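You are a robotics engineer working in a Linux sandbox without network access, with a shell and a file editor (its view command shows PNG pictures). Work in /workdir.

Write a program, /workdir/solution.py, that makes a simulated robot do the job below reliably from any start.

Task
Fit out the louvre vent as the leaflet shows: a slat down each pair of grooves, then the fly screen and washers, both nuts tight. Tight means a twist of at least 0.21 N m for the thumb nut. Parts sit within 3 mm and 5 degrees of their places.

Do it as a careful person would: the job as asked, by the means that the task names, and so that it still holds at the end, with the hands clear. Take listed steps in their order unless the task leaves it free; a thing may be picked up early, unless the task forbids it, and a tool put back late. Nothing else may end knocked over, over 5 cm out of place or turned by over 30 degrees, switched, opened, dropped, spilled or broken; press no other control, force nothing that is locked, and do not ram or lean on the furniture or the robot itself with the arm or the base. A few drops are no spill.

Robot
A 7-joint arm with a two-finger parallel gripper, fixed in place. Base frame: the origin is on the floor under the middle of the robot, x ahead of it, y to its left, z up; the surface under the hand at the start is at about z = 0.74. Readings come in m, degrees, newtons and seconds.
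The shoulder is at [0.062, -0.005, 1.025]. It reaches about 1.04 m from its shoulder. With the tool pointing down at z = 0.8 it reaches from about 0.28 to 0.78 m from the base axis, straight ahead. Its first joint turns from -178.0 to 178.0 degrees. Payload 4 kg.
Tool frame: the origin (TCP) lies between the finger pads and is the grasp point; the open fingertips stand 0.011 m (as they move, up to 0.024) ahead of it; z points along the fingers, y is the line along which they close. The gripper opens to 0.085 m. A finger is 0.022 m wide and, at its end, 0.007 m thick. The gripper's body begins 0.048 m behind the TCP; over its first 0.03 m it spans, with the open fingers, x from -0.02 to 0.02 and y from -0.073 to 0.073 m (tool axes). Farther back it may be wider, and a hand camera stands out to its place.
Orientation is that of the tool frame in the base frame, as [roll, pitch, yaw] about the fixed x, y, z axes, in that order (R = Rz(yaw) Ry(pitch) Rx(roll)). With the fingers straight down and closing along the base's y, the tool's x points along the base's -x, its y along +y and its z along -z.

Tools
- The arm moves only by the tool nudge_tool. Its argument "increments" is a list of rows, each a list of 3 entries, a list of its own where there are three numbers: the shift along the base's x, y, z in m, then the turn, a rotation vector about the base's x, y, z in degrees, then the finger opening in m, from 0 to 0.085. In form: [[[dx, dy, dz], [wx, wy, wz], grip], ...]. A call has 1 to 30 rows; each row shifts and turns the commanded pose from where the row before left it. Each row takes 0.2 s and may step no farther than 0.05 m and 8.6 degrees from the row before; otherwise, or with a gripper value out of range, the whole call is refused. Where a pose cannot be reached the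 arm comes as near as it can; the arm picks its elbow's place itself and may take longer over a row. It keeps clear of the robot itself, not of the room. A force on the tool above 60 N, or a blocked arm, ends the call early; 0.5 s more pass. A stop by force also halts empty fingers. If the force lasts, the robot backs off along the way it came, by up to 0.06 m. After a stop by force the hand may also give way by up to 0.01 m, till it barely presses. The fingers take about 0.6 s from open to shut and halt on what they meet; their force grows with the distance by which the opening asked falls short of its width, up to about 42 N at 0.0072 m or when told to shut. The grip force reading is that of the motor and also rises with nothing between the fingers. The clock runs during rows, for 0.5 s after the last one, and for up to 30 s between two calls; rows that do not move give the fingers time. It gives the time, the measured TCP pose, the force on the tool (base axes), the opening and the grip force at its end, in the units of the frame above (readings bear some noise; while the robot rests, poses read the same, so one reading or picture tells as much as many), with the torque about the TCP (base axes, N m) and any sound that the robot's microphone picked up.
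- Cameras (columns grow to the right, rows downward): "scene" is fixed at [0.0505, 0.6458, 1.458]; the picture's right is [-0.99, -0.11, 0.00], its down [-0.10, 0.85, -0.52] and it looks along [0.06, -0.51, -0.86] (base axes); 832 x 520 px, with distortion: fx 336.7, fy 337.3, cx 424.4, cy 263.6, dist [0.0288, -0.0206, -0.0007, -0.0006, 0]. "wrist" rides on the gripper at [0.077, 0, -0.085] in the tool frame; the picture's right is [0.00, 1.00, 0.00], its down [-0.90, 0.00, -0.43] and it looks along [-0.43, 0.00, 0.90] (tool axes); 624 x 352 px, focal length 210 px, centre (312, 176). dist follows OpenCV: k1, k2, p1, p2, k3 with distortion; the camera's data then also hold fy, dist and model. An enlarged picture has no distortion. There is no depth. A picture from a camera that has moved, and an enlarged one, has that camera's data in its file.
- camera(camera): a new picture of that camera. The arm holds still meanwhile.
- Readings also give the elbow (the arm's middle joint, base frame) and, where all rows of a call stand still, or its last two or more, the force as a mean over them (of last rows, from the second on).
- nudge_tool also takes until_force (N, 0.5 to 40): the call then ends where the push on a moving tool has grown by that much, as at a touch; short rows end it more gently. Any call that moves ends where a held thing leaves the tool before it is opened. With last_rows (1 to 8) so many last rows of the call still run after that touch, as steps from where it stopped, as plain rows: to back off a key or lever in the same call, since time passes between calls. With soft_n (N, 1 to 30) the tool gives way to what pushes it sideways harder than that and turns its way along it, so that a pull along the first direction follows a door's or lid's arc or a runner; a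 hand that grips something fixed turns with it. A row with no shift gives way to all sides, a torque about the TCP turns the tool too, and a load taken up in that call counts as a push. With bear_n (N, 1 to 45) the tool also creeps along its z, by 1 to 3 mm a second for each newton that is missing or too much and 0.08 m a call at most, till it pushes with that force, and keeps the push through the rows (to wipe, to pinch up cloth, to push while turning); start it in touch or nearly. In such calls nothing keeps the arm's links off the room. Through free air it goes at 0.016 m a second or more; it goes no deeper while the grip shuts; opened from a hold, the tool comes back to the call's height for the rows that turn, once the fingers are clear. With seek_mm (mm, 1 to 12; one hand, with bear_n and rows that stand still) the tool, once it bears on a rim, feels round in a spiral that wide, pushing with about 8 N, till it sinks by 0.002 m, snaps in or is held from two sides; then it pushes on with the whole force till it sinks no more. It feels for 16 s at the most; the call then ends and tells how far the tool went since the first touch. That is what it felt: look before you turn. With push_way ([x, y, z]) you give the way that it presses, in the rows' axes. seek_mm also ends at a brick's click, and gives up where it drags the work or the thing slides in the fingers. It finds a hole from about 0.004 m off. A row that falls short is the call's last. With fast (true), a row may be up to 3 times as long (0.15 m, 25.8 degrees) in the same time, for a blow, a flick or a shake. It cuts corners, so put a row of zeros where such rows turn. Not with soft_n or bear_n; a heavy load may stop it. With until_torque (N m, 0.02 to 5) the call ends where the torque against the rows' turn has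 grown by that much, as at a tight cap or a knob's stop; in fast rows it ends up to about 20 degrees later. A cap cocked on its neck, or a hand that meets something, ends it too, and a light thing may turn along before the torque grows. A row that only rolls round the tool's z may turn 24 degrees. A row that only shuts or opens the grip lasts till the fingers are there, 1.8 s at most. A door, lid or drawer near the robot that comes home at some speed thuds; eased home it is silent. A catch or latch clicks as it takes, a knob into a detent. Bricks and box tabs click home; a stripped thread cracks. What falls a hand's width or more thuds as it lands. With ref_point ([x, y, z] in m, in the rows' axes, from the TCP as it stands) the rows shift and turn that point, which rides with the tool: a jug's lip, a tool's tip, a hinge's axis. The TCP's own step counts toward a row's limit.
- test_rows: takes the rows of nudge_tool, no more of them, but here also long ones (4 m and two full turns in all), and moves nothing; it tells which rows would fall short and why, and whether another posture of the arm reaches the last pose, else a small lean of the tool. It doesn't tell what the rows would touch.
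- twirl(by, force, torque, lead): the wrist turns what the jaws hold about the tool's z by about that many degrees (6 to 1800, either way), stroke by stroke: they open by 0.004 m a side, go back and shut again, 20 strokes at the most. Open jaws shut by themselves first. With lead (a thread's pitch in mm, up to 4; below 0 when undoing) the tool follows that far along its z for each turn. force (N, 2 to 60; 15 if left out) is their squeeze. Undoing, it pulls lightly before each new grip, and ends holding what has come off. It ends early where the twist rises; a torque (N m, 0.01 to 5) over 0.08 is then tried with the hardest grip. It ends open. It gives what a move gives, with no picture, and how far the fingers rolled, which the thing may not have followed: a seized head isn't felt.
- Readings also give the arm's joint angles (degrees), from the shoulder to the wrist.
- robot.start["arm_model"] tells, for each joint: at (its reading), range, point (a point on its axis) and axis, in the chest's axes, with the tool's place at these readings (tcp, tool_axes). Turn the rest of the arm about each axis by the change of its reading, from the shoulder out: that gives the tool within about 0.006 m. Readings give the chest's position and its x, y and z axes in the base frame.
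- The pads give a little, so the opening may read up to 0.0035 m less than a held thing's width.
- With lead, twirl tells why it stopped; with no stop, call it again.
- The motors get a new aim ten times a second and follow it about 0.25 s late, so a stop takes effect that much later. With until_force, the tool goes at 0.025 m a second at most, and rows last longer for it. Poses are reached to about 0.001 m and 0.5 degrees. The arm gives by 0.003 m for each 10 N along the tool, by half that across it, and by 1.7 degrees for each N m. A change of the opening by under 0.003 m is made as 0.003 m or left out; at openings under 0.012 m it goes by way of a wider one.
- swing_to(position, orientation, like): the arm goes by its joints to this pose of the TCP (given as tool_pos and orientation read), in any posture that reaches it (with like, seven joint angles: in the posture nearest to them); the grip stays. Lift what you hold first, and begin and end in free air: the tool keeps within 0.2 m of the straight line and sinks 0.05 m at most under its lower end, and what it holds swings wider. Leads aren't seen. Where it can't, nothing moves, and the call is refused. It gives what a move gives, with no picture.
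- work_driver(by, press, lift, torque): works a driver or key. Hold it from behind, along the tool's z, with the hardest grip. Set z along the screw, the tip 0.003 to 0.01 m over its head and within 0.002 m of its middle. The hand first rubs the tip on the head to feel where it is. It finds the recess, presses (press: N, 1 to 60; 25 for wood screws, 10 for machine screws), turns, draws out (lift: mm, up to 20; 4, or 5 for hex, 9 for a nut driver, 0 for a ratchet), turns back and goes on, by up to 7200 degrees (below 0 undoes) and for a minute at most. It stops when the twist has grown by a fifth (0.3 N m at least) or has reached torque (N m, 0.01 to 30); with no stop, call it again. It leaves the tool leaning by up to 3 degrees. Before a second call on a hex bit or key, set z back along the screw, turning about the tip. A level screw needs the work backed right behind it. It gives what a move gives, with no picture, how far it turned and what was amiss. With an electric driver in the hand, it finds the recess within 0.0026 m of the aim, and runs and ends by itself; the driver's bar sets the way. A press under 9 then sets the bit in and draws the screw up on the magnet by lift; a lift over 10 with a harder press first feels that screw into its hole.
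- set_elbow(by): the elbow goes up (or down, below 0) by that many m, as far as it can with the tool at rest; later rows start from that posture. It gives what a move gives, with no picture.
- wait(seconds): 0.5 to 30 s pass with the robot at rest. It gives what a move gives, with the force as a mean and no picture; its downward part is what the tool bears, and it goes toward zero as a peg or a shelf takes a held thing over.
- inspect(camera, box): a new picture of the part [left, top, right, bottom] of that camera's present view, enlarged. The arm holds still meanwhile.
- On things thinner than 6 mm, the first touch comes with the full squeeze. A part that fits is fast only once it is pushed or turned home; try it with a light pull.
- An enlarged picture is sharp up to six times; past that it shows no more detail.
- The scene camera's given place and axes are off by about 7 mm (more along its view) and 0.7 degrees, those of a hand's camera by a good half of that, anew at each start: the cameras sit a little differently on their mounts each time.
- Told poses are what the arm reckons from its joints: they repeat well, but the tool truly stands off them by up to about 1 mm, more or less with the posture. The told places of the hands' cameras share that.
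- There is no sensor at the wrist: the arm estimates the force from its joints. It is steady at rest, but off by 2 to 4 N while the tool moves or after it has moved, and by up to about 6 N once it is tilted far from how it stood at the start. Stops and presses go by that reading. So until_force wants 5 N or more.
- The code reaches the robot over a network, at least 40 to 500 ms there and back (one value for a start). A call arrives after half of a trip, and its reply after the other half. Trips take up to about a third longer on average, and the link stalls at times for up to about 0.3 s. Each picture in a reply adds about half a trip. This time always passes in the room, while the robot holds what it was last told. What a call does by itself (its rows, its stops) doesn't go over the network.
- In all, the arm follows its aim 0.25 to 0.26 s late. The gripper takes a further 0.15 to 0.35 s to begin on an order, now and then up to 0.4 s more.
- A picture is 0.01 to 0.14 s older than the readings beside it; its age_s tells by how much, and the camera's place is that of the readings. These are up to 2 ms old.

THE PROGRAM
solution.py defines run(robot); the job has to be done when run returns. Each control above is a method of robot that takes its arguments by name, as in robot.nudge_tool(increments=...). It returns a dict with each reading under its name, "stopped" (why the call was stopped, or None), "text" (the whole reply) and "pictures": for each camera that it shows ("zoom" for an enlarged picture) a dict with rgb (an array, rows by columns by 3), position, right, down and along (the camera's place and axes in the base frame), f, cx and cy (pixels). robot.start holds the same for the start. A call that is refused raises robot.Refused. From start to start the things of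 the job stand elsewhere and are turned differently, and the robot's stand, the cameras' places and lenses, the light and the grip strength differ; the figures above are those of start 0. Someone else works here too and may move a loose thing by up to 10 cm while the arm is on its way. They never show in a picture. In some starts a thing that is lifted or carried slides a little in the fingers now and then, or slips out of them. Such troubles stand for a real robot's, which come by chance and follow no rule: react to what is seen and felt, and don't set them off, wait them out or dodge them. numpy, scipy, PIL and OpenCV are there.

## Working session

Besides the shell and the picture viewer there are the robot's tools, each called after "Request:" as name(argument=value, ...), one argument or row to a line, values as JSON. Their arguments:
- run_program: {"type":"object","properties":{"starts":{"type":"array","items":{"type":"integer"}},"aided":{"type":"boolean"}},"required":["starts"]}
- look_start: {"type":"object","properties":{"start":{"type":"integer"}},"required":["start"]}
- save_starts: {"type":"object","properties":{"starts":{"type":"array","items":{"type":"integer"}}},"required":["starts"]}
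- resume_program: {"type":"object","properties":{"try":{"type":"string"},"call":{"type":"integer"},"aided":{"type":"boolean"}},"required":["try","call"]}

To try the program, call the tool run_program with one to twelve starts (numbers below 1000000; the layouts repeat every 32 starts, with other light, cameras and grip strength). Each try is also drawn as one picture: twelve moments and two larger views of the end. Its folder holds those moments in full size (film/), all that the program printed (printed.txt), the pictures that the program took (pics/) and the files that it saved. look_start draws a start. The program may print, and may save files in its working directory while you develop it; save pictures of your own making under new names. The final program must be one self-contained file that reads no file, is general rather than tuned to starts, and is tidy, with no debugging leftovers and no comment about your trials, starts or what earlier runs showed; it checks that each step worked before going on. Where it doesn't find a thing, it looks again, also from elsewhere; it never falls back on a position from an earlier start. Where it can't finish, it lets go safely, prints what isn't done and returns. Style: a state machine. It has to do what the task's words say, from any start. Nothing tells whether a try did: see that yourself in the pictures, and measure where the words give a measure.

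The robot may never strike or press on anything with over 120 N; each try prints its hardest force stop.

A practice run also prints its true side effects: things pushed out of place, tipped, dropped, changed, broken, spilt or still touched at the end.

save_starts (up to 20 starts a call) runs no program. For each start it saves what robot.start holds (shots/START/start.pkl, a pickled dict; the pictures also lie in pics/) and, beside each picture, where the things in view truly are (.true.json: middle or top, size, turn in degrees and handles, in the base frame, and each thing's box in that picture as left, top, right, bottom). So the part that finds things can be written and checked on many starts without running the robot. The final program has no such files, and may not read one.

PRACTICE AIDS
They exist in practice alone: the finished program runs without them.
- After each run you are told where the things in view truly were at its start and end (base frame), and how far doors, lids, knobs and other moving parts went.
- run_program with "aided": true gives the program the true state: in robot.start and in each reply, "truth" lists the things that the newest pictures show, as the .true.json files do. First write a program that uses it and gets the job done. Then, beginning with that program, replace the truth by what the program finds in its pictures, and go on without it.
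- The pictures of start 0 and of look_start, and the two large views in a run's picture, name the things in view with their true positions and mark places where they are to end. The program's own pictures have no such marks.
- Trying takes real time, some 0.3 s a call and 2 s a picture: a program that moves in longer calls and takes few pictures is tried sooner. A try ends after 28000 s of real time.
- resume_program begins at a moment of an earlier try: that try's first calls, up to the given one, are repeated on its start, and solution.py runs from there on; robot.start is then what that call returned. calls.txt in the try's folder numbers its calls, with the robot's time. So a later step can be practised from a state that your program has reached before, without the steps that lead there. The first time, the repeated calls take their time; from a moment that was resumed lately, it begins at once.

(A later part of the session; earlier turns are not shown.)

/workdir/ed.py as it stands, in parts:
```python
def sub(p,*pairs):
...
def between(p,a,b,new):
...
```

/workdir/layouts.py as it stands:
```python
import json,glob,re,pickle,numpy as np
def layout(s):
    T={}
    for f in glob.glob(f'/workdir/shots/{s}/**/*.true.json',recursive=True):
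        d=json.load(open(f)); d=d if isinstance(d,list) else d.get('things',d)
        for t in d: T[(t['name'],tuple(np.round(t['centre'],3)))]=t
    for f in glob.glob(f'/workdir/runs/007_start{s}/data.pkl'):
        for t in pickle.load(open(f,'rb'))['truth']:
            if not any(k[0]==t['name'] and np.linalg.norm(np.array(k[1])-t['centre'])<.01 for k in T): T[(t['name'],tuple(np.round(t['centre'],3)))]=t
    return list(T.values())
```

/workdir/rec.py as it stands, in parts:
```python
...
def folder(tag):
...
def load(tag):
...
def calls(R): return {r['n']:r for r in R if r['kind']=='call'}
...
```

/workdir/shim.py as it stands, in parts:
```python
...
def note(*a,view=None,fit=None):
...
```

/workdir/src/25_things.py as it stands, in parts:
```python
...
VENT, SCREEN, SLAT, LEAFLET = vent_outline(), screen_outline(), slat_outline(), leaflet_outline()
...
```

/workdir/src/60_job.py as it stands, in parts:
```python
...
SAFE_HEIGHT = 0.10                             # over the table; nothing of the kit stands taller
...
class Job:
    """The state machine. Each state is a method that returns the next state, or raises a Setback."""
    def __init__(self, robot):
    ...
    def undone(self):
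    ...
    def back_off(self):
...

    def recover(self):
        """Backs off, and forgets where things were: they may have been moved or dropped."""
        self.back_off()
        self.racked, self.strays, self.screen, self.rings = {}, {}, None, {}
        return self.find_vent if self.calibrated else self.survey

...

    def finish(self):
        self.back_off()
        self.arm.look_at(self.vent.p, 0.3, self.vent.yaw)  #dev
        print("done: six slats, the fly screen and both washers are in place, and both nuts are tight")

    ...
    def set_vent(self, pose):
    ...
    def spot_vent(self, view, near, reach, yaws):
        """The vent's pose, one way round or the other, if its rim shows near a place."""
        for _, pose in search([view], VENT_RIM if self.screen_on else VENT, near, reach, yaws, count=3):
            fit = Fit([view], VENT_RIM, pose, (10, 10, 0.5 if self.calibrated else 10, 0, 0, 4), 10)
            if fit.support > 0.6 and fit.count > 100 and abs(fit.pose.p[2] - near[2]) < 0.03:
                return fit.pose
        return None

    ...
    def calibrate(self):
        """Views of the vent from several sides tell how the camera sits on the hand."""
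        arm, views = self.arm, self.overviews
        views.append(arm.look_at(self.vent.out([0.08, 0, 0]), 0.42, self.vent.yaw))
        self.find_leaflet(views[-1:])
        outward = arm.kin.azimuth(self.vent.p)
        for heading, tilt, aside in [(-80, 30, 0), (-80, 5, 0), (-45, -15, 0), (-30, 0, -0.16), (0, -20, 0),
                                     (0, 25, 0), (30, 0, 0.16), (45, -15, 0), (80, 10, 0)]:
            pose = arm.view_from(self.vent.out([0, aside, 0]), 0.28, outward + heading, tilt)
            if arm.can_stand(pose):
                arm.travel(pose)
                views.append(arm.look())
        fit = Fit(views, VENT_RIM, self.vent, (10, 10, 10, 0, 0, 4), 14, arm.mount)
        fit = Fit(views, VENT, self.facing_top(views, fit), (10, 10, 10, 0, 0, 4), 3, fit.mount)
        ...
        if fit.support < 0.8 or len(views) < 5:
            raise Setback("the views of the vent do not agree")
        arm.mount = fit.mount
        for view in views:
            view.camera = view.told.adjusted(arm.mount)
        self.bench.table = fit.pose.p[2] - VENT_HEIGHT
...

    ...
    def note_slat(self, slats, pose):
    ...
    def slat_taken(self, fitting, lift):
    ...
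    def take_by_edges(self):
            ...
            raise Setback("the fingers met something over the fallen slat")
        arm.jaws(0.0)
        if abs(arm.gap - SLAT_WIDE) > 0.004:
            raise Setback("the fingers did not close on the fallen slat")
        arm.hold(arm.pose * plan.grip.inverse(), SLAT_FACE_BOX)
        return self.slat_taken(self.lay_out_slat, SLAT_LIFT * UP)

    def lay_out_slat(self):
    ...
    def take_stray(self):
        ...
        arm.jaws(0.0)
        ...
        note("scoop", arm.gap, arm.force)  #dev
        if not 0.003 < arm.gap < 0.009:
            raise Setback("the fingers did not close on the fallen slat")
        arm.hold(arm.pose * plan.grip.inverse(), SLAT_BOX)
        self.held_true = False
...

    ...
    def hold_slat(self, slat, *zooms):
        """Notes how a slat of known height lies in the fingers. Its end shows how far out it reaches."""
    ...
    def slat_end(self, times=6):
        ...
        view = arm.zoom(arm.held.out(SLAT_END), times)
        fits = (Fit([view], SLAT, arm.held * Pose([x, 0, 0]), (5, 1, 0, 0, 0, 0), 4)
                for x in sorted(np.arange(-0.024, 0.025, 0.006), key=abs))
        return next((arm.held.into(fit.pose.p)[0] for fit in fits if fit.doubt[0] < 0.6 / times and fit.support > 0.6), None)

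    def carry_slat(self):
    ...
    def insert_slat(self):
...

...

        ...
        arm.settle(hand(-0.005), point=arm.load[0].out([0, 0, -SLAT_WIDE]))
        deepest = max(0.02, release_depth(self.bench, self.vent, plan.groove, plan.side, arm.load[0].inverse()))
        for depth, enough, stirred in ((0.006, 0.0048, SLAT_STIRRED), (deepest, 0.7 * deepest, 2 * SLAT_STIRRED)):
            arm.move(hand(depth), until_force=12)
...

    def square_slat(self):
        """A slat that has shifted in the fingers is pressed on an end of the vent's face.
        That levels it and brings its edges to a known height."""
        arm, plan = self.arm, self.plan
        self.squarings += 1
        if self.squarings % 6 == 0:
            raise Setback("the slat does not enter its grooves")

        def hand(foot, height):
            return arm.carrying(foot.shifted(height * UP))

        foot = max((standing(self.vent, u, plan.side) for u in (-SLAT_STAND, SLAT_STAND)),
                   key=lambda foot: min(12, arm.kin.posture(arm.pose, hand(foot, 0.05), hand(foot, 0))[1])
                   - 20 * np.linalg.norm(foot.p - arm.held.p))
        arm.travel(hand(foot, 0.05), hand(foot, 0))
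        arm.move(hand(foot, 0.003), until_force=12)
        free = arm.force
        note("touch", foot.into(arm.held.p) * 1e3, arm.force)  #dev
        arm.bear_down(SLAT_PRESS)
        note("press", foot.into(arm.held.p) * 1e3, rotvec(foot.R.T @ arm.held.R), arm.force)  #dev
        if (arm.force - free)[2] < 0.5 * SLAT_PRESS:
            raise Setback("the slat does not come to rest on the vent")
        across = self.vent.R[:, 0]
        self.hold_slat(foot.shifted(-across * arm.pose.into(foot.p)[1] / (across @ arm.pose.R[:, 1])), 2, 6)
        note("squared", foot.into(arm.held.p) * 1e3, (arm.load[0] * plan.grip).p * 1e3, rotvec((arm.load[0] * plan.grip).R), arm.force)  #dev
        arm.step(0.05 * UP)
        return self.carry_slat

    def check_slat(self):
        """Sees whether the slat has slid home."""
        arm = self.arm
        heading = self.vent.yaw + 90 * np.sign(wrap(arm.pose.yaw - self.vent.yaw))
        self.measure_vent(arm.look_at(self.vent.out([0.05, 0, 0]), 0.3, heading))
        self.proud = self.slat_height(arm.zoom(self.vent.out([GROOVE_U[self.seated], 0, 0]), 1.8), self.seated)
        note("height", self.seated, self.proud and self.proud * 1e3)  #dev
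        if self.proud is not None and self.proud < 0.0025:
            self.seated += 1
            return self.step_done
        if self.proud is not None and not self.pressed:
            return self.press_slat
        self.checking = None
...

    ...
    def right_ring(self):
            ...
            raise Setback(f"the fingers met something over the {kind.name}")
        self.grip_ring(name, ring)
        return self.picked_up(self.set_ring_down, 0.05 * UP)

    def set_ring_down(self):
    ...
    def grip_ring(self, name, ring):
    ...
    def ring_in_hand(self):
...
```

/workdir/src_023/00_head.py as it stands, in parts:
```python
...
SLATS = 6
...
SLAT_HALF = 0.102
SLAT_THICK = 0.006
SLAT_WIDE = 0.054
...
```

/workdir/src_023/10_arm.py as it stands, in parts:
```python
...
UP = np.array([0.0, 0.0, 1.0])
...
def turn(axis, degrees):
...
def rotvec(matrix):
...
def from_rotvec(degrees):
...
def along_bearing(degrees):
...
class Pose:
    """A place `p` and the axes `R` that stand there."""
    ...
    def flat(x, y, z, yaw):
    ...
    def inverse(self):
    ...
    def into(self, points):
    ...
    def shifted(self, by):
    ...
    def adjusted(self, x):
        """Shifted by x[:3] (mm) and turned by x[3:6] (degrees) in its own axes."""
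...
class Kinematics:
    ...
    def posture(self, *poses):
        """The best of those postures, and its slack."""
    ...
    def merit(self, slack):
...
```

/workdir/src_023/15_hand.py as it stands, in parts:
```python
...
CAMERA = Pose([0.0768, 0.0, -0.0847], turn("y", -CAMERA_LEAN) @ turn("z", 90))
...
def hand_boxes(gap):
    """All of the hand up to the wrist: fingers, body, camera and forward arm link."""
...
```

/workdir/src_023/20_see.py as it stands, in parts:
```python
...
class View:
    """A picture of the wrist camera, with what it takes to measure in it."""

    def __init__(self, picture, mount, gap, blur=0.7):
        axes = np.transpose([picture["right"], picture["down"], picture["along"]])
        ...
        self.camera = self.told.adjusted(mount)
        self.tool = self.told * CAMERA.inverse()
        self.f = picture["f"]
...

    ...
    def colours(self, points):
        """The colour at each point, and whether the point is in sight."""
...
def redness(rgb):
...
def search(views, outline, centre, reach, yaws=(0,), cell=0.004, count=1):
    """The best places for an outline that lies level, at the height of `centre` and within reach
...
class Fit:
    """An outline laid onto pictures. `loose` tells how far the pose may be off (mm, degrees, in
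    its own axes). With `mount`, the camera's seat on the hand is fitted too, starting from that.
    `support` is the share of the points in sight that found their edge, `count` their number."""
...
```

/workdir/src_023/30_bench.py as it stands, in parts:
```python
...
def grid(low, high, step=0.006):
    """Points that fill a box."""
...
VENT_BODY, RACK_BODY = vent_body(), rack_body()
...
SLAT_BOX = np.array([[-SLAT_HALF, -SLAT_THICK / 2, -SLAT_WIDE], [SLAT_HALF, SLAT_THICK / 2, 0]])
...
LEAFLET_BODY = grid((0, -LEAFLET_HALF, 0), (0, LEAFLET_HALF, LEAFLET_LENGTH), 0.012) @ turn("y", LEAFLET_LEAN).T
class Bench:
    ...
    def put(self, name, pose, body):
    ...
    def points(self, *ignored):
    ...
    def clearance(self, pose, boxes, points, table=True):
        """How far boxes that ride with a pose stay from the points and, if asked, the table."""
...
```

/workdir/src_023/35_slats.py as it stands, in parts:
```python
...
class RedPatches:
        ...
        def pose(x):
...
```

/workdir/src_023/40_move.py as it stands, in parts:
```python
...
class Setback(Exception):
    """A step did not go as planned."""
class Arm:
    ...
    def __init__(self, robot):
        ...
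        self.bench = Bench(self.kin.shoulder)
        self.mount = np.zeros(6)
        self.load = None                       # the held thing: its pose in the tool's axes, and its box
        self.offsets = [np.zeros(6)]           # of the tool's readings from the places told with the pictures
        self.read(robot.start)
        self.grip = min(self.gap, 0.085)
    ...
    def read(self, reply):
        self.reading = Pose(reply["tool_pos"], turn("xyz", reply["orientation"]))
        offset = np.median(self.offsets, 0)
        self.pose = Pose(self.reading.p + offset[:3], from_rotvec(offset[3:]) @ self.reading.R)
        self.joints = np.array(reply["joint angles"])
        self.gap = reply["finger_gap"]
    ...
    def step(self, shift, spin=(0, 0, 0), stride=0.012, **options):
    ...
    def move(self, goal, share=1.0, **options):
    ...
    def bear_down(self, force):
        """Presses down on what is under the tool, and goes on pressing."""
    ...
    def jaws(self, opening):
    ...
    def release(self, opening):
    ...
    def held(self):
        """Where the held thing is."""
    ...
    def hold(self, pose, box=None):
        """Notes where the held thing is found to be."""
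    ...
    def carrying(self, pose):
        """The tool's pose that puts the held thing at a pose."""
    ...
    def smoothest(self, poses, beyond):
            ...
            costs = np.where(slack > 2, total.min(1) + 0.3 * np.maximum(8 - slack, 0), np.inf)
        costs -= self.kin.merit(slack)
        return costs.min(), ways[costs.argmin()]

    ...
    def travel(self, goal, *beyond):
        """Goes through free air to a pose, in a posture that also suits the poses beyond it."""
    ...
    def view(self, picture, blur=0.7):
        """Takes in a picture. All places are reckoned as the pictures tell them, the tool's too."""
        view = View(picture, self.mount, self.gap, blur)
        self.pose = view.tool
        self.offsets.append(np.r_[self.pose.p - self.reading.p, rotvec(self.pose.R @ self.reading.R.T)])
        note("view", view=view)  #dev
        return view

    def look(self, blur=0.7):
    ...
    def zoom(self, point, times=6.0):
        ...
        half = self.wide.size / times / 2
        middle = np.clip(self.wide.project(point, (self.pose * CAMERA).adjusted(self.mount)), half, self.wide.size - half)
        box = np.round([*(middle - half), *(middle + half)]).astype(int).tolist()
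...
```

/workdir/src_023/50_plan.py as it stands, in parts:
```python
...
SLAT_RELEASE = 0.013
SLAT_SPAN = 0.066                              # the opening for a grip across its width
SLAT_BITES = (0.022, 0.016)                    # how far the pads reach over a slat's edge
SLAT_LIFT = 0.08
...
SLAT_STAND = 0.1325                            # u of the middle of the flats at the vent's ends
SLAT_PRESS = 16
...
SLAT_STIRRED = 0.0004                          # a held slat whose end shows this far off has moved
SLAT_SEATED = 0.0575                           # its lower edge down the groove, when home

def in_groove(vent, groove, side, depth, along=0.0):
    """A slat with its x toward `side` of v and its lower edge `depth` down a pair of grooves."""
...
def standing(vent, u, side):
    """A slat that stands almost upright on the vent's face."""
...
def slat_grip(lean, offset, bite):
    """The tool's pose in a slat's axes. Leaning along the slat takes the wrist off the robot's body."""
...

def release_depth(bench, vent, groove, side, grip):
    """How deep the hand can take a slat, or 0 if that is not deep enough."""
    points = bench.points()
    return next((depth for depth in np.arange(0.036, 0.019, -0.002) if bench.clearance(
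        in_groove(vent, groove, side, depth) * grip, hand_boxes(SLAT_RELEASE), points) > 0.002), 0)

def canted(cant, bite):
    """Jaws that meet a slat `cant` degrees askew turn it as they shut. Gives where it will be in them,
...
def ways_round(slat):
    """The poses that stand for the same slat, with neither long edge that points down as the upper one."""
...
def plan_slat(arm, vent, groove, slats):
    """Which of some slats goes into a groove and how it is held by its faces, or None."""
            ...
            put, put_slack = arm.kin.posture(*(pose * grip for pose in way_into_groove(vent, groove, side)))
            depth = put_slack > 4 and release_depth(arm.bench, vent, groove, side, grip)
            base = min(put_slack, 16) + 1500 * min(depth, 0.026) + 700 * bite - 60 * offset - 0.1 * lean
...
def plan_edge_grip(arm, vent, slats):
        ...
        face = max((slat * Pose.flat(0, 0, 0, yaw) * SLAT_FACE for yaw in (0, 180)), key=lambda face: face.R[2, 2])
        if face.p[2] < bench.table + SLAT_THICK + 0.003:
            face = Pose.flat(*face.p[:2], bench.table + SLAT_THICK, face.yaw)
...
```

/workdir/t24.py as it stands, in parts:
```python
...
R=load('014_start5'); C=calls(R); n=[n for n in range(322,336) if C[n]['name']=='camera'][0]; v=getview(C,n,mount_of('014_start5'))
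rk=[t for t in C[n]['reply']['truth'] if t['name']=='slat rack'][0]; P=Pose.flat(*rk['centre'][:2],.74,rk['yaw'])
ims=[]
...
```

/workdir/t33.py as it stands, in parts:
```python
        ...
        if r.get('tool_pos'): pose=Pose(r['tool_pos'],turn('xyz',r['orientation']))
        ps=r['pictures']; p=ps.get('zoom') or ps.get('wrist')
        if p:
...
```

```bash
cd /workdir; python lg.py 023_start33 260 300 | cut -c1-200; python held.py 023_start33 293 308;  python lg.py 023_start37 90 200 | cut -c1-200; grep -a -h "spot_vent" runs/023*/log.txt runs/01[34]*/log.txt | awk '$1<8' | sed 's/.*sup//' | cut -c1-10 | tr '\n' ';'; grep -a -h "slat shift" runs/023*/log.txt | awk '{printf "%s ",$5}' | tr ' ' '\n' | awk '$1>0.4||$1<-0.4' | tr '\n' ' '
```

```text
== 023_start33
enter 0.00 0.00 at 5.94 rise -0.02 tip -0.34 [1.90 1.30 1.30] | enter 0.00 0.03 at 36.73 rise -0.00 tip 0.42 [1.10 0.40 0.80] | 
268 490s check_slat | height 3 -0.34 | 
277 513s choose_slat | plan 4 slat loose 3 (20 0.0000 0.0220 0 0.0360 50.82 107.79) | 
277 513s take_slat | 
295 547s carry_slat
293 wait  [0.612, 0.334, 0.775] in tool [-10.6  -0.9  30.1] yaw -89.0 tilt 0 z [0.748, 0.802] [0.6, -0.8, 0.4] 0.0061 24.5 
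294 inspec  [0.612, 0.334, 0.775] in tool [-10.6  -0.9  30.1] yaw -89.0 tilt 0 z [0.748, 0.802] 
295 nudge_ [ 0.2  0.  80. ] [0.612, 0.334, 0.842] in tool [-15.1  -0.4  42.4] yaw -89.0 tilt 0 z [0.815, 0.869] [1.6, -1.7, -2.1] 0.0061 24.5 
296 swing_  [0.564, 0.22, 0.874] in tool [-15.3   0.5  42.4] yaw -23.0 tilt 13 z [0.847, 0.901] [1.0, 1.1, -1.9] 0.0061 24.1 
297 swing_  [0.543, 0.142, 0.877] in tool [-15.8   1.1  42.2] yaw 23.0 tilt 22 z [0.851, 0.903] [1.9, 0.7, -0.7] 0.0061 24.3 
298 swing_  [0.528, 0.077, 0.881] in tool [-16.9   0.2  41.7] yaw 69.0 tilt 31 z [0.856, 0.905] [3.0, 0.2, -0.1] 0.0061 24.5 
299 swing_  [0.517, 0.052, 0.853] in tool [-17.    0.7  41.5] yaw 90.0 tilt 35 z [0.829, 0.877] [3.5, 0.8, 0.0] 0.0061 23.9 
300 camera  [0.517, 0.052, 0.853] in tool [-17.    0.7  41.5] yaw 90.0 tilt 35 z [0.829, 0.877] 
301 inspec  [0.518, 0.052, 0.853] in tool [-17.2  -0.1  42.1] yaw 90.0 tilt 35 z [0.829, 0.877] 
302 swing_  [0.526, 0.031, 0.884] in tool [-16.6   0.8  42. ] yaw 23.0 tilt 30 z [0.859, 0.909] [2.5, 0.1, -1.2] 0.0061 24.4 
303 swing_  [0.533, 0.045, 0.885] in tool [-15.5   0.1  43.4] yaw -71.0 tilt 24 z [0.859, 0.912] [-1.2, 0.1, -0.8] 0.0061 24.6 
304 swing_  [0.569, 0.063, 0.887] in tool [-16.5  -0.4  43. ] yaw -147.0 tilt 18 z [0.86, 0.914] [-0.3, -0.1, -0.8] 0.0061 24.2 
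305 swing_  [0.592, 0.065, 0.885] in tool [-17.5  -0.9  46.3] yaw 176.0 tilt 15 z [0.857, 0.912] [-0.4, -0.2, -0.6] 0.0061 24.0 
306 swing_  [0.602, 0.063, 0.885] in tool [-18.3  -0.2  46. ] yaw 157.0 tilt 14 z [0.857, 0.912] [0.8, -0.6, -0.5] 0.0061 24.0 
307 swing_  [0.62, 0.057, 0.886] in tool [-18.9  -0.3  45.9] yaw 119.0 tilt 11 z [0.858, 0.914] [1.5, 1.5, -0.4] 0.0061 23.7 
308 swing_  [0.696, 0.056, 0.752] in tool [-62.1 -45.8 151.6] yaw 88.0 tilt 91 z [0.74, 0.764] [1.7, 0.9, 0.8] 0.0 20.4 STOP
== 023_start37
height 0 -0.63 | 
93 173s choose_slat | plan 1 slat loose 0 (20 0.0000 0.0220 0 0.0360 38.81 98.26) | 
93 173s take_slat | 
109 201s carry_slat | slat shift 0.4024 | 
114 210s square_slat | touch [-0.55 0.78 5.07] [1.10 -1.30 2.70] | press [-0.82 0.96 4.83] [0.66 0.32 -0.03] [-0.30 -1.30 15.10] | squared [-1.24 0.92 -0.16] [-2.65 0.19 4.78] [-0.02 0.22 0.03] [-0.30
126 242s carry_slat | slat shift 0.0119 | 
130 247s insert_slat | enter 0.00 0.00 at 5.55 rise -0.00 tip 0.10 [0.50 0.00 -2.60] | enter 0.00 0.03 at 36.36 rise -0.01 tip -0.32 [1.00 -0.10 -2.40] | 
146 263s check_slat | height 1 -0.60 | 
150 269s choose_slat | plan 2 slat loose 2 (20 0.0000 0.0220 0 0.0360 28.94 108.97) | 
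150 269s take_slat | 
167 298s carry_slat | slat shift 0.5797 | 
172 308s square_slat | touch [-0.44 0.39 3.58] [1.30 0.20 -2.50] | press [-0.84 0.05 -0.91] [-0.01 0.17 -0.15] [-1.60 -2.00 15.20] | squared [-0.98 -0.31 0.05] [-0.86 -0.25 -1.33] [-0.04 0.02 0.02] [-
184 339s carry_slat | slat shift -0.1070 | 
189 346s insert_slat | enter 0.00 0.00 at 6.68 rise -0.02 tip -0.10 [1.70 -0.20 -2.60]
 1.00 216 ; 1.00 253 ; 1.00 227 ; 1.00 205 ; 1.00 253 ; 1.00 227 ; 1.00 234 ; 1.00 234 ; 1.00 174 ; 1.00 280 ; 0.82 101 ; 1.00 213 ; 1.00 215 ; 1.00 178 ; 1.00 221 ; 1.00 247 ; 1.00 178 ; 1.00 207 ; 1.00 251 ; 1.00 232 ; 1.00 232 ; 1.00 232 ; 1.00 174 ; 1.00 280 ; 1.00 215 ; 1.00 178 ; 1.00 280 ; 1.00 198 ; 1.00 251 ; 1.00 280 ; 1.00 252 ; 1.00 280 ; 1.00 251 ; 1.00 232 ; 1.00 231 ; 1.00 174 ;-3.40 -2.12 -0.7102 -0.8630 -1.21 -6.25 0.5561 0.4024 0.5797 -13.93 -5.80 -11.49 -0.6060 0.8774 None None None None None -0.6654 0.5873 -1.30 -4.61 -3.48 -4.27 0.4746 0.4148 -6.73 -8.26 -7.67 
```

```bash
cd /workdir; cat slides.py; python slides.py $(ls -d runs/023_* | cut -d/ -f2) 2>&1 | cut -c1-220 | head -70
```

```text
import sys
from rec import *
def slides(tag):
    R=load(tag); C=calls(R); prev=None; t0=0
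    for n in sorted(C):
        r=C[n]['reply']
        if not r.get('tool_pos'): continue
        pose=Pose(r['tool_pos'],turn('xyz',r['orientation']))
        if r['grip_force']<8 or r['finger_gap']<0.003: prev=None; continue
        T=[t for t in r.get('truth',[]) if t['name'] in('louvre slat','fly screen','rubber washer','thumb nut')]
        if not T: continue
        t=min(T,key=lambda t:np.linalg.norm(np.array(t['centre'])-pose.p)); c=pose.into(t['centre'])*1e3
        if np.linalg.norm(c)>90: continue
        if prev is None: t0=r['time_s']; print('grip',n,t['name'],np.round(c,1),'gap',r['finger_gap'],'F',r['grip_force'])
        elif np.linalg.norm(c-prev)>2.2: print('   ',n,C[n]['name'],'+%.0fs'%(r['time_s']-t0),'moved',np.round(c-prev,1),'world',np.round(pose.R@(c-prev),1),t.get('yaw'),t.get('tilt'),t.get('foot_top_z'))
        prev=c
if __name__=='__main__':
    for t in sys.argv[1:]: print(t); slides(t)
023_start32
grip 63 louvre slat [-19.4  -0.5  30.8] gap 0.006 F 23.3
    69 swing_to +14s moved [-3.2  0.1  8.8] world [ 5.3 -1.6 -7.6] 88.0 35 [0.824, 0.883]
grip 124 louvre slat [-11.2   0.   28.6] gap 0.006 F 22.9
grip 175 louvre slat [-11.5  -0.4  28.4] gap 0.006 F 22.6
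grip 220 louvre slat [-11.   -0.1  28.7] gap 0.006 F 22.9
grip 259 louvre slat [-12.2   0.2  28.4] gap 0.006 F 23.3
    264 swing_to +12s moved [-1.3  0.4  6. ] world [ 2.3 -1.7 -5.4] 68.0 31 [0.9, 0.955]
    270 swing_to +26s moved [-1.1 -0.3  2.5] world [-0.4  1.  -2.5] -166.0 17 [0.9, 0.962]
    275 nudge_tool +40s moved [-1.5  1.   2.5] world [-0.5  0.6 -3. ] 90.0 9 [0.795, 0.849]
grip 316 louvre slat [-10.9   0.   28.3] gap 0.006 F 23.1
grip 363 fly screen [-0.6 -0.3 17.9] gap 0.014 F 23.9
grip 402 rubber washer [-0.4  0.6 21.7] gap 0.02 F 8.0
grip 411 rubber washer [-0.1  0.5 21.6] gap 0.02 F 8.1
grip 415 rubber washer [ 0.5  0.2 21.5] gap 0.0204 F 8.9
grip 432 rubber washer [-0.4  0.3 20.2] gap 0.0204 F 9.2
grip 461 thumb nut [-0.8  0.3 17.6] gap 0.0281 F 23.6
grip 510 thumb nut [-2.3  0.9 17. ] gap 0.0281 F 23.9
023_start33
grip 61 louvre slat [-23.1  -0.3  28.6] gap 0.0061 F 24.0
    66 swing_to +14s moved [-3.2 -0.   3.8] world [ 2.8 -0.2 -4.1] 83.0 34 [0.901, 0.955]
grip 121 louvre slat [-17.7  -0.7  25.6] gap 0.0061 F 24.3
grip 170 louvre slat [-15.3  -0.6  27.3] gap 0.0061 F 23.5
    174 swing_to +10s moved [-1.1  0.9  3.8] world [-0.9 -0.5 -3.9] 8.0 19 [0.854, 0.913]
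    187 swing_to +36s moved [-1.3  0.   2.6] world [ 1.3 -0.1 -2.5] 89.0 28 [0.833, 0.887]
grip 244 louvre slat [-10.6   0.1  29.8] gap 0.0061 F 23.6
grip 292 louvre slat [-10.6  -0.9  30.1] gap 0.0061 F 24.0
    295 nudge_tool +6s moved [-4.4  0.5 12.3] world [  0.5   0.1 -13.1] -89.0 0 [0.815, 0.869]
    305 swing_to +33s moved [-1.  -0.5  3.2] world [ 0.3  1.4 -3.1] 176.0 15 [0.857, 0.912]
grip 359 louvre slat [-9.4 -0.6 30.3] gap 0.0061 F 24.2
023_start34
grip 62 louvre slat [-12.   -0.6  35.4] gap 0.0061 F 20.2
grip 106 louvre slat [-9.9 -0.3 29.9] gap 0.0061 F 19.9
grip 152 louvre slat [-9.9  0.2 30.2] gap 0.0061 F 19.8
grip 228 louvre slat [-10.6   0.1  30.1] gap 0.0061 F 20.3
grip 274 louvre slat [-10.6  -0.2  29.4] gap 0.0061 F 20.4
grip 325 louvre slat [-9.8 -0.7 30.2] gap 0.0061 F 20.2
grip 367 fly screen [ 0.3 -0.8 19.1] gap 0.0139 F 20.9
grip 421 rubber washer [-0.7  0.4 21.6] gap 0.0215 F 8.3
grip 485 thumb nut [-0.   0.  17.4] gap 0.0275 F 21.2
grip 536 thumb nut [-2.9 -0.3 19.3] gap 0.0275 F 20.8
023_start35
grip 59 louvre slat [-18.9   0.4  32.5] gap 0.006 F 39.0
grip 103 louvre slat [-11.4  -0.3  29.7] gap 0.006 F 39.1
grip 148 louvre slat [-10.6   0.1  30.3] gap 0.006 F 38.7
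grip 194 louvre slat [-11.1   0.1  30. ] gap 0.006 F 38.7
grip 242 louvre slat [-10.7  -0.2  30.3] gap 0.006 F 38.8
grip 288 louvre slat [-11.2   0.4  30. ] gap 0.006 F 38.6
grip 334 fly screen [-0.7 -0.2 18.9] gap 0.0141 F 39.9
grip 418 rubber washer [-0.6  0.3 21.6] gap 0.0207 F 8.0
grip 433 thumb nut [-0.8  0.2 18. ] gap 0.03 F 39.3
grip 480 thumb nut [-0.3  0.3 17.9] gap 0.03 F 39.9
023_start36
grip 61 louvre slat [-24.   -0.5  27.4] gap 0.0061 F 19.6
grip 108 louvre slat [-17.7   0.   25.5] gap 0.0061 F 19.1
grip 155 louvre slat [-15.8  -0.7  26.5] gap 0.0061 F 19.2
grip 200 louvre slat [-11.4   0.3  29.4] gap 0.0061 F 19.2
grip 241 louvre slat [-10.6   0.1  29.3] gap 0.0061 F 19.6
grip 290 louvre slat [-11.3  -0.8  29.1] gap 0.0061 F 19.1
grip 331 fly screen [-0.9  0.1 18.8] gap 0.0139 F 19.7
grip 422 rubber washer [-2.4 -0.6 22.1] gap 0.0215 F 8.2
grip 435 thumb nut [-0.5  0.  17.7] gap 0.0299 F 20.0
grip 480 thumb nut [-2.8  0.1 18.6] gap 0.0299 F 19.6
023_start37
grip 61 louvre slat [-13.7   1.1  35.3] gap 0.0061 F 27.5
grip 106 louvre slat [-11.3   0.9  30.2] gap 0.0061 F 26.8
    119 swing_to +32s moved [-1.4 -0.1  6.3] world [ 1.4  1.4 -6.2] 160.0 15 [0.904, 0.964]
grip 164 louvre slat [-11.8   0.6  30.1] gap 0.0061 F 26.9
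grip 222 louvre slat [-11.6   1.   29.9] gap 0.0061 F 27.4
grip 267 louvre slat [-12.2   0.9  30. ] gap 0.0061 F 27.1
```

```bash
cd /workdir; grep -a "DROP" runs/01[234]_*/log.txt runs/023_*/log.txt | cut -c6-170; python slides.py $(ls -d runs/023_start3[789] runs/023_start4* | cut -d/ -f2) 2>&1 | grep -v "^grip" | cut -c1-160; python lg.py 023_start37 290 400 | cut -c1-200
```

```text
014_start21/log.txt:100 186s DROP at [0.4642 0.3805 0.8914] lifted [0.0005 0.0002 0.0795] carry_slat
014_start5/log.txt:41 98s DROP at [0.4615 0.4035 0.9075] lifted [-0.0166 -0.0346 0.0953] carry_slat
014_start5/log.txt:281 577s DROP at [0.6607 0.4196 0.8513] lifted [-0.0003 -0.0001 0.0392] carry_slat
014_start5/log.txt:321 651s DROP at [0.6610 0.4190 0.8927] lifted [0.0003 0.0002 0.0805] carry_slat
023_start33/log.txt:308 584s DROP at [0.6229 0.0514 0.9055] lifted [0.0100 -0.2831 0.0985] carry_slat
023_start37/log.txt:310 525s DROP at [0.6610 0.3720 0.9084] lifted [0.0019 -0.0494 0.1012] carry_slat
023_start43/log.txt:264 469s DROP at [0.3048 0.1553 0.8749] lifted [-0.0867 -0.2855 0.0681] carry_slat
023_start37
    119 swing_to +32s moved [-1.4 -0.1  6.3] world [ 1.4  1.4 -6.2] 160.0 15 [0.904, 0.964]
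    358 nudge_tool +6s moved [-0.9 -3.6 -0.5] world [-2.3  1.3 -2.6] -151.0 46 [0.759, 0.831]
    368 nudge_tool +29s moved [ 2.4 -0.2  0.7] world [ 0.  -2.4  0.8] 90.0 10 [0.795, 0.849]
    413 nudge_tool +17s moved [ 0.3 -0.2  2.3] world [ 0.3  0.2 -2.3] -90.0 0 [0.827, 0.859]
023_start38
023_start39
    175 swing_to +15s moved [-6.3 -0.1  5. ] world [ 4.7  0.9 -6.5] 91.0 35 [0.829, 0.882]
    233 swing_to +9s moved [-3.3 -0.4  4.5] world [-0.8 -2.  -5.2] 2.0 16 [0.891, 0.953]
    491 nudge_tool +6s moved [-0.3 -0.7 13.4] world [ -0.1   0.8 -13.4] -106.0 0 [0.836, 0.867]
023_start40
023_start41
023_start42
    415 swing_to +10s moved [-0.5 -0.7  5.5] world [ 0.1  0.8 -5.5] 48.0 0 [0.858, 0.889]
    416 swing_to +12s moved [-0.5 -0.3  6.8] world [-0.1  0.5 -6.8] 45.0 0 [0.854, 0.884]
023_start43
    110 swing_to +9s moved [-1.2  1.   3.7] world [-0.1  0.1 -4. ] -21.0 13 [0.894, 0.951]
    170 swing_to +9s moved [-2.7  0.5  8.7] world [-1.  -1.3 -9. ] -21.0 13 [0.847, 0.909]
    171 swing_to +13s moved [-2.8  0.5  4.4] world [ 2.4  0.3 -4.6] 68.0 31 [0.849, 0.91]
    239 swing_to +126s moved [-2.   0.   4.7] world [-1.  -0.6 -5. ] -102.0 10 [0.933, 1.006]
== 023_start37

290 488s check_slat | height 4 -0.11 | 
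294 495s choose_slat | plan 5 slat loose 5 (20 0.0000 0.0220 0 0.0360 32.78 161.20) | 
294 495s take_slat | 
309 522s carry_slat | stop: swing_to the held thing left the tool; the commanded pose is now the measured one | SETBACK the part slipped out of the fingers | DROP at [0.6610 0.3720 0.9084] lifted [0.0
310 525s recover | 
312 527s find_vent | 
315 530s find_slats | red at [0.6396 0.4226 0.7709] 1.07 | stray [0.6403 0.4228 0.7697 37.88 -0.1274 90.57] -22104.36 0.9596 0.0063 | slats 0 1 | 
348 616s choose_slat | plan 5 slat loose 0 (35 0.0200 0.0160 45.00 0.0360 44.24 73.17) | 
348 616s take_stray | scoop 0.0112 [4.70 0.0000 9.50] | scoop 0.0061 [0.9000 -1.10 -2.60] | 
359 658s carry_slat | slat shift -13.93 | 
364 667s square_slat | touch [-0.80 1.20 5.75] [0.90 1.30 -0.60] | press [-0.12 0.33 -4.10] [0.49 -0.36 0.07] [-2.70 -0.80 14.90] | squared [0.81 0.30 -0.05] [3.32 -0.05 -3.11] [-0.00 -0.33 -0.00] [-2
371 680s carry_slat | slat shift 0.1248 | 
375 684s insert_slat | enter 0.00 0.00 at 6.58 rise -0.00 tip 0.37 [1.40 0.00 -4.00] | enter 0.00 0.03 at 35.84 rise -0.00 tip -0.40 [1.30 -0.70 -4.00] | 
385 695s check_slat | height 5 -0.33 | 
388 698s find_screen | screen [0.49 -0.17 0.74] [-0.00 0.00 1.00] 0.96 365 | 
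391 706s take_screen
```

```bash
cd /workdir; cat t13.py; cat > t34.py <<'E'
from t14 import *
def scene(tag,n,seated,strays,racked=()):
    R=load(tag); C=calls(R)
    class Rb: pass
    rb=Rb(); d=dict(R[0]['reply']); d['pictures']={c:dict(p,rgb=cv2.imdecode(p['rgb'],1)) for c,p in d['pictures'].items()}; rb.start=d
    job=Job(rb); job.seated=seated
    l=[l for l in open(folder(tag)+'/log.txt') if ' mount ' in l][-1]
    g=re.search(r'vent \[(.*?)\] (\S+)',l); job.set_vent(Pose.flat(*map(float,g[1].split()),float(g[2])))
    T={t['name']:t for r in R if r['kind']=='call' for t in r['reply'].get('truth',[])}
    t=T['slat rack']; job.rack=Pose.flat(*t['centre'][:2],0.74,t['yaw']); job.bench.put('rack',job.rack,RACK_BODY)
    t=T['leaflet']; c=np.array(t['centre']); yaw=t['yaw']+90
    job.leaflet=Pose.flat(*(c-0.0704*along_bearing(yaw))[:2],0.74,yaw); job.bench.put('leaflet',job.leaflet,LEAFLET_BODY)
    for x in strays: job.note_slat(job.strays,Pose(x[:3],turn('ZYX',x[3:]))*Pose(SLAT_WIDE/2*UP))
    return job
if __name__=='__main__':
    job=scene('023_start43',304,2,[[0.3138,0.1558,0.8221,89.5,0.25,0.19]]); arm=job.arm
    print(plan_slat(arm,job.vent,2,job.strays))
    slat=list(job.strays.values())[0]; pts=arm.bench.points()
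    for lean in (20,30,40,50,60):
      for s in ways_round(slat):
        grip=slat_grip(lean,0,0.022)
        out=[]
        for cant in (0,8,-8,12,-12):
            seat,op=canted(cant,0.022); way=[s*seat*Pose(b*UP)*grip for b in (0,.015,.03,.06)]
            out.append((round(arm.kin.posture(way[0],way[-1],way[0].shifted(SLAT_LIFT*UP))[1]),round(arm.kin.posture(way[0])[1]),round(1e3*min(arm.bench.clearance(t,hand_boxes(op),pts) for t in way))))
        print(lean,round(s.yaw),out)
E
python t34.py
```

```text
from t0 import *
import sys,time
from layouts import layout
class R:
    def __init__(s,st): s.start=st
def setup(s):
    L=layout(s); g=lambda n:[t for t in L if t['name']==n]
    if not g('louvre frame') or len(g('louvre slat'))<6: return None
    arm=Arm(R(pickle.load(open(f'shots/{s}/start.pkl','rb')))); b=arm.bench
    F=g('louvre frame')[0]; vent=Pose.flat(*F['centre'][:2],.795,F['yaw']+90); b.put('vent',vent,VENT_BODY)
    if g('leaflet'): T=g('leaflet')[0]; lf=Pose.flat(*T['centre'][:2],.74,T['yaw']+90)*Pose([-.094,0,0])
    else: lf=vent*Pose([.2,0,-.055])
    b.put('leaflet',lf,LEAFLET_BODY)
    slats={f's{i}':Pose.flat(*t['centre'][:2],.802,t['yaw']) for i,t in enumerate(sorted(g('louvre slat'),key=lambda t:t['centre'][0]))}
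    for n,p in slats.items(): b.put(n,p,SLAT_BODY)
    rack=Pose.flat(*np.mean([p.p[:2] for p in slats.values()],0),.74,p.yaw); b.put('rack',rack,RACK_BODY)
    return arm,b,vent,slats,rack
fmt=lambda P:'%+d l%d o%d b%d c%d d%d'%(P.side,P.dev[0],P.dev[1]*1e3,P.dev[2]*1e3,P.dev[3],round(P.dev[4]*1e3)) if P else 'NONE'
if __name__=='__main__':
  for s in map(int,sys.argv[1:]):
    S=setup(s)
    if not S: continue
    arm,b,vent,slats,rack=S; o=[]; o2=[]; t0=time.time()
    for gr in range(6):
        lay=laid_out(vent,90)*SLAT_FACE.inverse(); b.put('x',lay,SLAT_BODY); o2.append(fmt(plan_slat(arm,vent,gr,{'x':lay}))); b.remove('x')
        P=plan_slat(arm,vent,gr,slats); o.append(fmt(P))
        if P: slats.pop(P.name); b.remove(P.name)
        b.put(f'seated {gr}',in_groove(vent,gr,1,SLAT_SEATED),SLAT_BODY)
    print(s,vent.p[:2],*o,round(time.time()-t0),sep='|',flush=True); print('    scoop',*o2,sep='|')
None
20 89 [(15, 15, 8), (29, 29, 6), (1, 1, 6), (36, 36, 6), (-6, -6, 6)]
20 -91 [(26, 26, 8), (28, 30, 6), (37, 37, 6), (25, 31, 6), (41, 41, 6)]
30 89 [(10, 10, 8), (23, 23, 6), (-3, -3, 6), (30, 30, 6), (-22, -11, 6)]
30 -91 [(25, 25, 8), (25, 26, 6), (30, 30, 6), (24, 27, 6), (34, 34, 6)]
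40 89 [(8, 8, 8), (20, 20, 6), (-5, -5, 6), (26, 26, 6), (-11, -11, 6)]
40 -91 [(27, 27, 8), (29, 31, 6), (25, 25, 6), (24, 26, 6), (29, 29, 6)]
50 89 [(8, 8, 8), (19, 19, 6), (-2, -2, 6), (24, 24, 6), (-7, -7, 6)]
50 -91 [(25, 25, 8), (29, 30, 6), (27, 27, 6), (24, 25, 6), (26, 26, 6)]
60 89 [(12, 12, 1), (20, 20, 0), (2, 5, 0), (24, 24, 0), (-3, 1, 0)]
60 -91 [(28, 30, 1), (29, 29, 0), (25, 25, 0), (24, 25, 0), (25, 29, 0)]
```

```bash
cd /workdir; cat ed.py; python - <<'E'
from ed import *
# camera seat
sub('20_see.py',("def __init__(self, picture, mount, gap, blur=0.7):","def __init__(self, picture, mount, gap, blur=0.7, seat=CAMERA):"),
 ("self.tool = self.told * CAMERA.inverse()","self.tool = self.told * seat.inverse()"))
sub('40_move.py',
("""        self.mount = np.zeros(6)
""","""        self.seat = CAMERA                     # where the pictures tell the camera to be, in the tool's axes
        self.mount = np.zeros(6)               # how far it truly sits from there
"""),
("""        self.offsets = [np.zeros(6)]           # of the tool's readings from the places told with the pictures
""","""        self.sightings = []                    # the tool's reading and the camera's told pose, for each picture
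        self.bias = np.zeros(6)                # from the readings to what the pictures tell
"""),
("""        offset = np.median(self.offsets, 0)
        self.pose = Pose(self.reading.p + offset[:3], from_rotvec(offset[3:]) @ self.reading.R)
""","""        self.pose = Pose(self.reading.p + self.bias[:3], from_rotvec(self.bias[3:]) @ self.reading.R)
"""),
("""        view = View(picture, self.mount, self.gap, blur)
        self.pose = view.tool
        self.offsets.append(np.r_[self.pose.p - self.reading.p, rotvec(self.pose.R @ self.reading.R.T)])
        note("view", view=view)  #dev
        return view
""","""        view = View(picture, self.mount, self.gap, blur, self.seat)
        self.pose = view.tool
        self.sightings.append((self.reading, view.told))
        pairs = [(reading * self.seat, told) for reading, told in self.sightings]
        self.bias = np.median([np.r_[told.p - read.p, rotvec(told.R @ read.R.T)] for read, told in pairs], 0)
        note("view", view=view)  #dev
        return view

    def find_seat(self):
        \"\"\"Of the gap between readings and pictures, the part that turns with the hand is the camera's seat.\"\"\"
        axes = np.vstack([np.c_[reading.R, np.eye(3, 2)] for reading, _ in self.sightings])
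        gaps = np.concatenate([told.p - reading.out(CAMERA.p) for reading, told in self.sightings])
        self.seat = CAMERA.shifted(np.linalg.lstsq(axes, gaps, rcond=None)[0][:3])
        note("seat", (self.seat.p - CAMERA.p) * 1e3)  #dev
"""),
("(self.pose * CAMERA).adjusted(self.mount)","(self.pose * self.seat).adjusted(self.mount)"),
("""        costs -= self.kin.merit(slack)
""","""        costs -= self.kin.merit(np.minimum(slack, 12) if self.load else slack)      # no long way round with a load
"""))
sub('20_see.py',("With `mount`, the camera's seat on the hand is fitted too","With `mount`, the camera's true place on the hand is fitted too"))
sub('60_job.py',
("""        arm.mount = fit.mount
""","""        arm.mount = fit.mount
        arm.find_seat()
"""),
("fit.support > 0.6 and fit.count > 100 and","fit.support > 0.6 and fit.count > (100 if self.calibrated else 140) and"),
("""        fits = (Fit([view], SLAT, arm.held * Pose([x, 0, 0]), (5, 1, 0, 0, 0, 0), 4)
                for x in sorted(np.arange(-0.024, 0.025, 0.006), key=abs))
        return next((arm.held.into(fit.pose.p)[0] for fit in fits if fit.doubt[0] < 0.6 / times and fit.support > 0.6), None)
""","""        line = grid((-0.04, -0.001, 0), (0.04, 0.001, 0), 0.0003)
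        line = line[np.argsort(line[:, 0])]
        rgb, seen = view.colours(arm.held.out(line + [SLAT_HALF, 0, 0]))
        end = line[np.argmax(np.cumsum(seen * np.clip(redness(rgb) - 0.2, -0.1, 0.1))), 0]     # where the red stops
        fit = Fit([view], SLAT, arm.held * Pose([end, 0, 0]), (2, 1, 0, 0, 0, 0), 1)
        return arm.held.into(fit.pose.p)[0] if fit.doubt[0] < 0.6 / times and fit.support > 0.6 else None
"""),
("""        self.grip_ring(name, ring)
        self.ring_in_hand()
""","""        self.grip_ring(name, ring)
"""),
("""        deepest = max(0.02, release_depth(self.bench, self.vent, plan.groove, plan.side, arm.load[0].inverse()))
""","""        deepest = max(0.02, release_depth(self.bench, in_groove(self.vent, plan.groove, plan.side, 0), arm.load[0].inverse()))
"""))
between('60_job.py',"    def recover(self):","    def finish(self):",'''    def put_back(self):
        """Sets down what is held where it was picked up."""
        arm = self.arm
        arm.travel(self.taken_at.shifted(SAFE_HEIGHT * UP), self.taken_at)
        arm.move(self.taken_at, until_force=8)
        arm.release(arm.gap + 0.008)
        self.back_off()

    def recover(self):
        """Backs off, and forgets where things were: they may have been moved or dropped.
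        A part of the screen's kit that keeps failing is put back, to be gripped anew."""
        self.back_off()
        if self.arm.load and self.seated == SLATS and self.setbacks % 2 == 0:
            self.put_back()
        self.racked, self.strays, self.screen, self.rings = {}, {}, None, {}
        return self.find_vent if self.calibrated else self.survey

    def give_up(self):
        try:
            self.back_off()
            if self.arm.load:
                self.put_back()
        except (Setback, self.arm.robot.Refused) as trouble:
            print("setback:", trouble)
        print("not done:", ", ".join(self.undone()))

''')
between('60_job.py',"    def square_slat(self):","    def check_slat(self):",'''    def square_slat(self):
        """A slat that has shifted in the fingers is stood on an end of the vent's face. Pressing it there
        levels it and tells how it is held; if it has slid far, the jaws take a new bite."""
        arm, plan = self.arm, self.plan
        self.squarings += 1
        if self.squarings % 8 == 0:
            raise Setback("the slat does not enter its grooves")

        def hand(foot, height):
            return arm.carrying(foot.shifted(height * UP))

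        foot = max((standing(self.vent, u, plan.side) for u in (-SLAT_STAND, SLAT_STAND)),
                   key=lambda foot: min(10, arm.kin.posture(arm.pose, hand(foot, 0.05), hand(foot, 0))[1])
                   - 20 * np.linalg.norm(foot.p - arm.held.p))
        arm.travel(hand(foot, 0.05), hand(foot, 0))
        free = arm.force
        arm.move(hand(foot, 0.003), until_force=12)
        note("touch", foot.into(arm.held.p) * 1e3, arm.force)  #dev
        self.level_slat(foot, free)
        slat = arm.held
        slide = slat.into(arm.pose.p)[2] - plan.grip.p[2]
        if slide > SLAT_SLIDE:
            arm.release(SLAT_RELEASE)
            arm.move((slat * plan.grip).shifted(0.002 * UP), stride=0.004, until_force=10)
            self.grip_slat()
            arm.hold(slat, SLAT_BOX)
            self.level_slat(foot, free)
        arm.step(0.05 * UP)
        return self.carry_slat

    def level_slat(self, foot, free):
        """Presses the held slat on the vent's face; `free` is the force that was read in the air."""
        arm, across = self.arm, self.vent.R[:, 0]
        arm.bear_down(SLAT_PRESS)
        note("press", foot.into(arm.held.p) * 1e3, rotvec(foot.R.T @ arm.held.R), arm.force)  #dev
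        if (arm.force - free)[2] < 0.5 * SLAT_PRESS:
            raise Setback("the slat does not come to rest on the vent")
        self.hold_slat(foot.shifted(-across * arm.pose.into(foot.p)[1] / (across @ arm.pose.R[:, 1])), 2, 6)
        note("squared", (arm.held.into(arm.pose.p) - self.plan.grip.p) * 1e3, rotvec((arm.load[0] * self.plan.grip).R))  #dev

''')
sub('60_job.py',("""        arm.jaws(0.0)
        if not 0.003 < arm.gap < 0.009:
            raise Setback("the fingers did not close on the slat")
        self.hold_slat(slat, 6)
        return self.slat_taken(self.carry_slat, SLAT_LIFT * arm.held.R[:, 2])
""","""        self.grip_slat()
        self.hold_slat(slat, 6)
        return self.slat_taken(self.carry_slat, SLAT_LIFT * arm.held.R[:, 2])

    def grip_slat(self):
        self.arm.jaws(0.0)
        if not 0.003 < self.arm.gap < 0.009:
            raise Setback("the fingers did not close on the slat")
"""),
("""        if not 0.003 < arm.gap < 0.009:
            raise Setback("the fingers did not close on the fallen slat")
        arm.hold(arm.pose * plan.grip.inverse(), SLAT_BOX)""","""        self.grip_slat()
        arm.hold(arm.pose * plan.grip.inverse(), SLAT_BOX)"""))
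sub('50_plan.py',("SLAT_BITES = (0.022, 0.016)        ","SLAT_BITES = (0.030, 0.022, 0.016) "),
("SLAT_SEATED = ","SLAT_SLIDE = 0.005                             # a slat that has slid farther is gripped anew\nSLAT_SEATED = "),
('''def release_depth(bench, vent, groove, side, grip):
    """How deep the hand can take a slat, or 0 if that is not deep enough."""
    points = bench.points()
    return next((depth for depth in np.arange(0.036, 0.019, -0.002) if bench.clearance(
        in_groove(vent, groove, side, depth) * grip, hand_boxes(SLAT_RELEASE), points) > 0.002), 0)''',
'''def release_depth(bench, entering, grip, *ignored):
    """How deep the hand can take a slat from the mouths of its grooves, or 0 if that is not deep enough."""
    points = bench.points(*ignored)
    return next((depth for depth in np.arange(0.036, 0.019, -0.002) if bench.clearance(
        entering * Pose(-depth * UP) * grip, hand_boxes(SLAT_RELEASE), points) > 0.002), 0)'''),
("release_depth(arm.bench, vent, groove, side, grip)","release_depth(arm.bench, in_groove(vent, groove, side, 0), grip, *slats)"),
("""        if face.p[2] < bench.table + SLAT_THICK + 0.003:""","""        if face.R[2, 2] < 0.75:
            continue
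        if face.p[2] < bench.table + SLAT_THICK + 0.003:"""))
E
python build.py dev; python t13.py 0 1 3 6 7 8 10 12 2>&1 | cut -c1-200
```

```text
def sub(p,*pairs):
    p='/workdir/src/'+p; t=open(p).read()
    for a,b in pairs:
        assert t.count(a)==1,(p,a,t.count(a))
        t=t.replace(a,b)
    open(p,'w').write(t)
def between(p,a,b,new):
    p='/workdir/src/'+p; t=open(p).read(); i=t.index(a); j=t.index(b,i) if b else len(t); open(p,'w').write(t[:i]+new+t[j:])
2004 lines
0|[0.45 0.15]|-1 l30 o0 b16 c0 d26|-1 l20 o0 b30 c0 d34|-1 l20 o0 b30 c0 d36|-1 l20 o0 b30 c0 d36|-1 l20 o0 b30 c0 d36|-1 l20 o0 b30 c0 d36|54
    scoop|-1 l25 o0 b16 c-25 d24|-1 l20 o0 b30 c-25 d34|-1 l20 o0 b30 c-25 d36|-1 l20 o0 b30 c-30 d36|-1 l30 o0 b30 c-45 d32|-1 l30 o0 b30 c-60 d32
1|[0.5  0.05]|-1 l40 o0 b16 c0 d26|-1 l35 o0 b30 c0 d26|-1 l30 o0 b30 c0 d32|-1 l20 o0 b30 c0 d36|-1 l20 o0 b30 c0 d36|-1 l20 o0 b30 c0 d36|71
    scoop|-1 l40 o0 b16 c-45 d26|-1 l35 o0 b30 c-45 d26|-1 l25 o0 b30 c-30 d36|-1 l25 o0 b30 c-30 d36|-1 l20 o0 b30 c-45 d36|-1 l20 o0 b30 c-60 d36
3|[0.45 0.15]|-1 l30 o0 b16 c0 d26|-1 l20 o0 b30 c0 d34|-1 l20 o0 b30 c0 d36|-1 l20 o0 b30 c0 d36|-1 l20 o0 b30 c0 d36|-1 l20 o0 b30 c0 d36|51
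    scoop|-1 l25 o0 b16 c-25 d24|-1 l20 o0 b30 c-25 d34|-1 l20 o0 b30 c-25 d36|-1 l20 o0 b30 c-30 d36|-1 l30 o0 b30 c-45 d32|-1 l30 o0 b30 c-60 d32
6|[0.4 0. ]|-1 l50 o40 b16 c0 d26|-1 l45 o40 b22 c0 d28|-1 l45 o40 b22 c0 d28|-1 l45 o20 b22 c0 d30|-1 l35 o20 b30 c0 d28|+1 l35 o0 b30 c0 d28|61
    scoop|-1 l55 o0 b16 c60 d26|-1 l50 o0 b16 c-50 d30|-1 l45 o0 b22 c-45 d28|-1 l45 o0 b22 c-45 d30|-1 l40 o0 b30 c-45 d24|+1 l35 o0 b16 c55 d36
7|[0.45 0.  ]|-1 l55 o0 b16 c0 d26|-1 l45 o20 b22 c0 d28|-1 l45 o0 b22 c0 d28|-1 l35 o20 b30 c0 d28|-1 l35 o0 b30 c0 d28|-1 l25 o0 b30 c0 d36|61
    scoop|+1 l50 o0 b16 c50 d26|-1 l45 o0 b22 c-45 d28|+1 l45 o0 b22 c45 d28|+1 l40 o0 b30 c45 d24|+1 l35 o0 b30 c45 d28|-1 l25 o0 b30 c60 d36
8|[0.45 0.2 ]|-1 l20 o0 b16 c0 d26|-1 l20 o0 b30 c0 d34|-1 l20 o0 b30 c0 d36|-1 l20 o0 b30 c0 d36|-1 l20 o0 b30 c0 d36|-1 l20 o0 b30 c0 d36|45
    scoop|-1 l20 o0 b16 c-25 d26|-1 l20 o0 b30 c-25 d34|-1 l20 o0 b30 c-25 d36|-1 l20 o0 b30 c-30 d36|-1 l25 o0 b30 c-45 d36|-1 l25 o0 b30 c-60 d36
10|[ 0.353 -0.283]|-1 l50 o0 b16 c0 d26|-1 l40 o40 b30 c0 d24|-1 l35 o20 b30 c0 d28|-1 l35 o0 b30 c0 d28|-1 l30 o0 b30 c0 d32|-1 l20 o0 b30 c0 d36|67
    scoop|-1 l50 o0 b16 c-50 d26|-1 l45 o0 b22 c-45 d28|-1 l40 o0 b30 c-45 d24|-1 l35 o0 b30 c-45 d28|-1 l30 o0 b30 c-45 d32|+1 l20 o0 b30 c-60 d36
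12|[0.45 0.2 ]|-1 l20 o0 b16 c0 d26|-1 l20 o0 b30 c0 d34|-1 l20 o0 b30 c0 d36|-1 l20 o0 b30 c0 d36|-1 l20 o0 b30 c0 d36|-1 l20 o0 b30 c0 d36|46
    scoop|-1 l20 o0 b16 c-25 d26|-1 l20 o0 b30 c-25 d34|-1 l20 o0 b30 c-25 d36|-1 l20 o0 b30 c-30 d36|-1 l25 o0 b30 c-45 d36|-1 l25 o0 b30 c-60 d36
```

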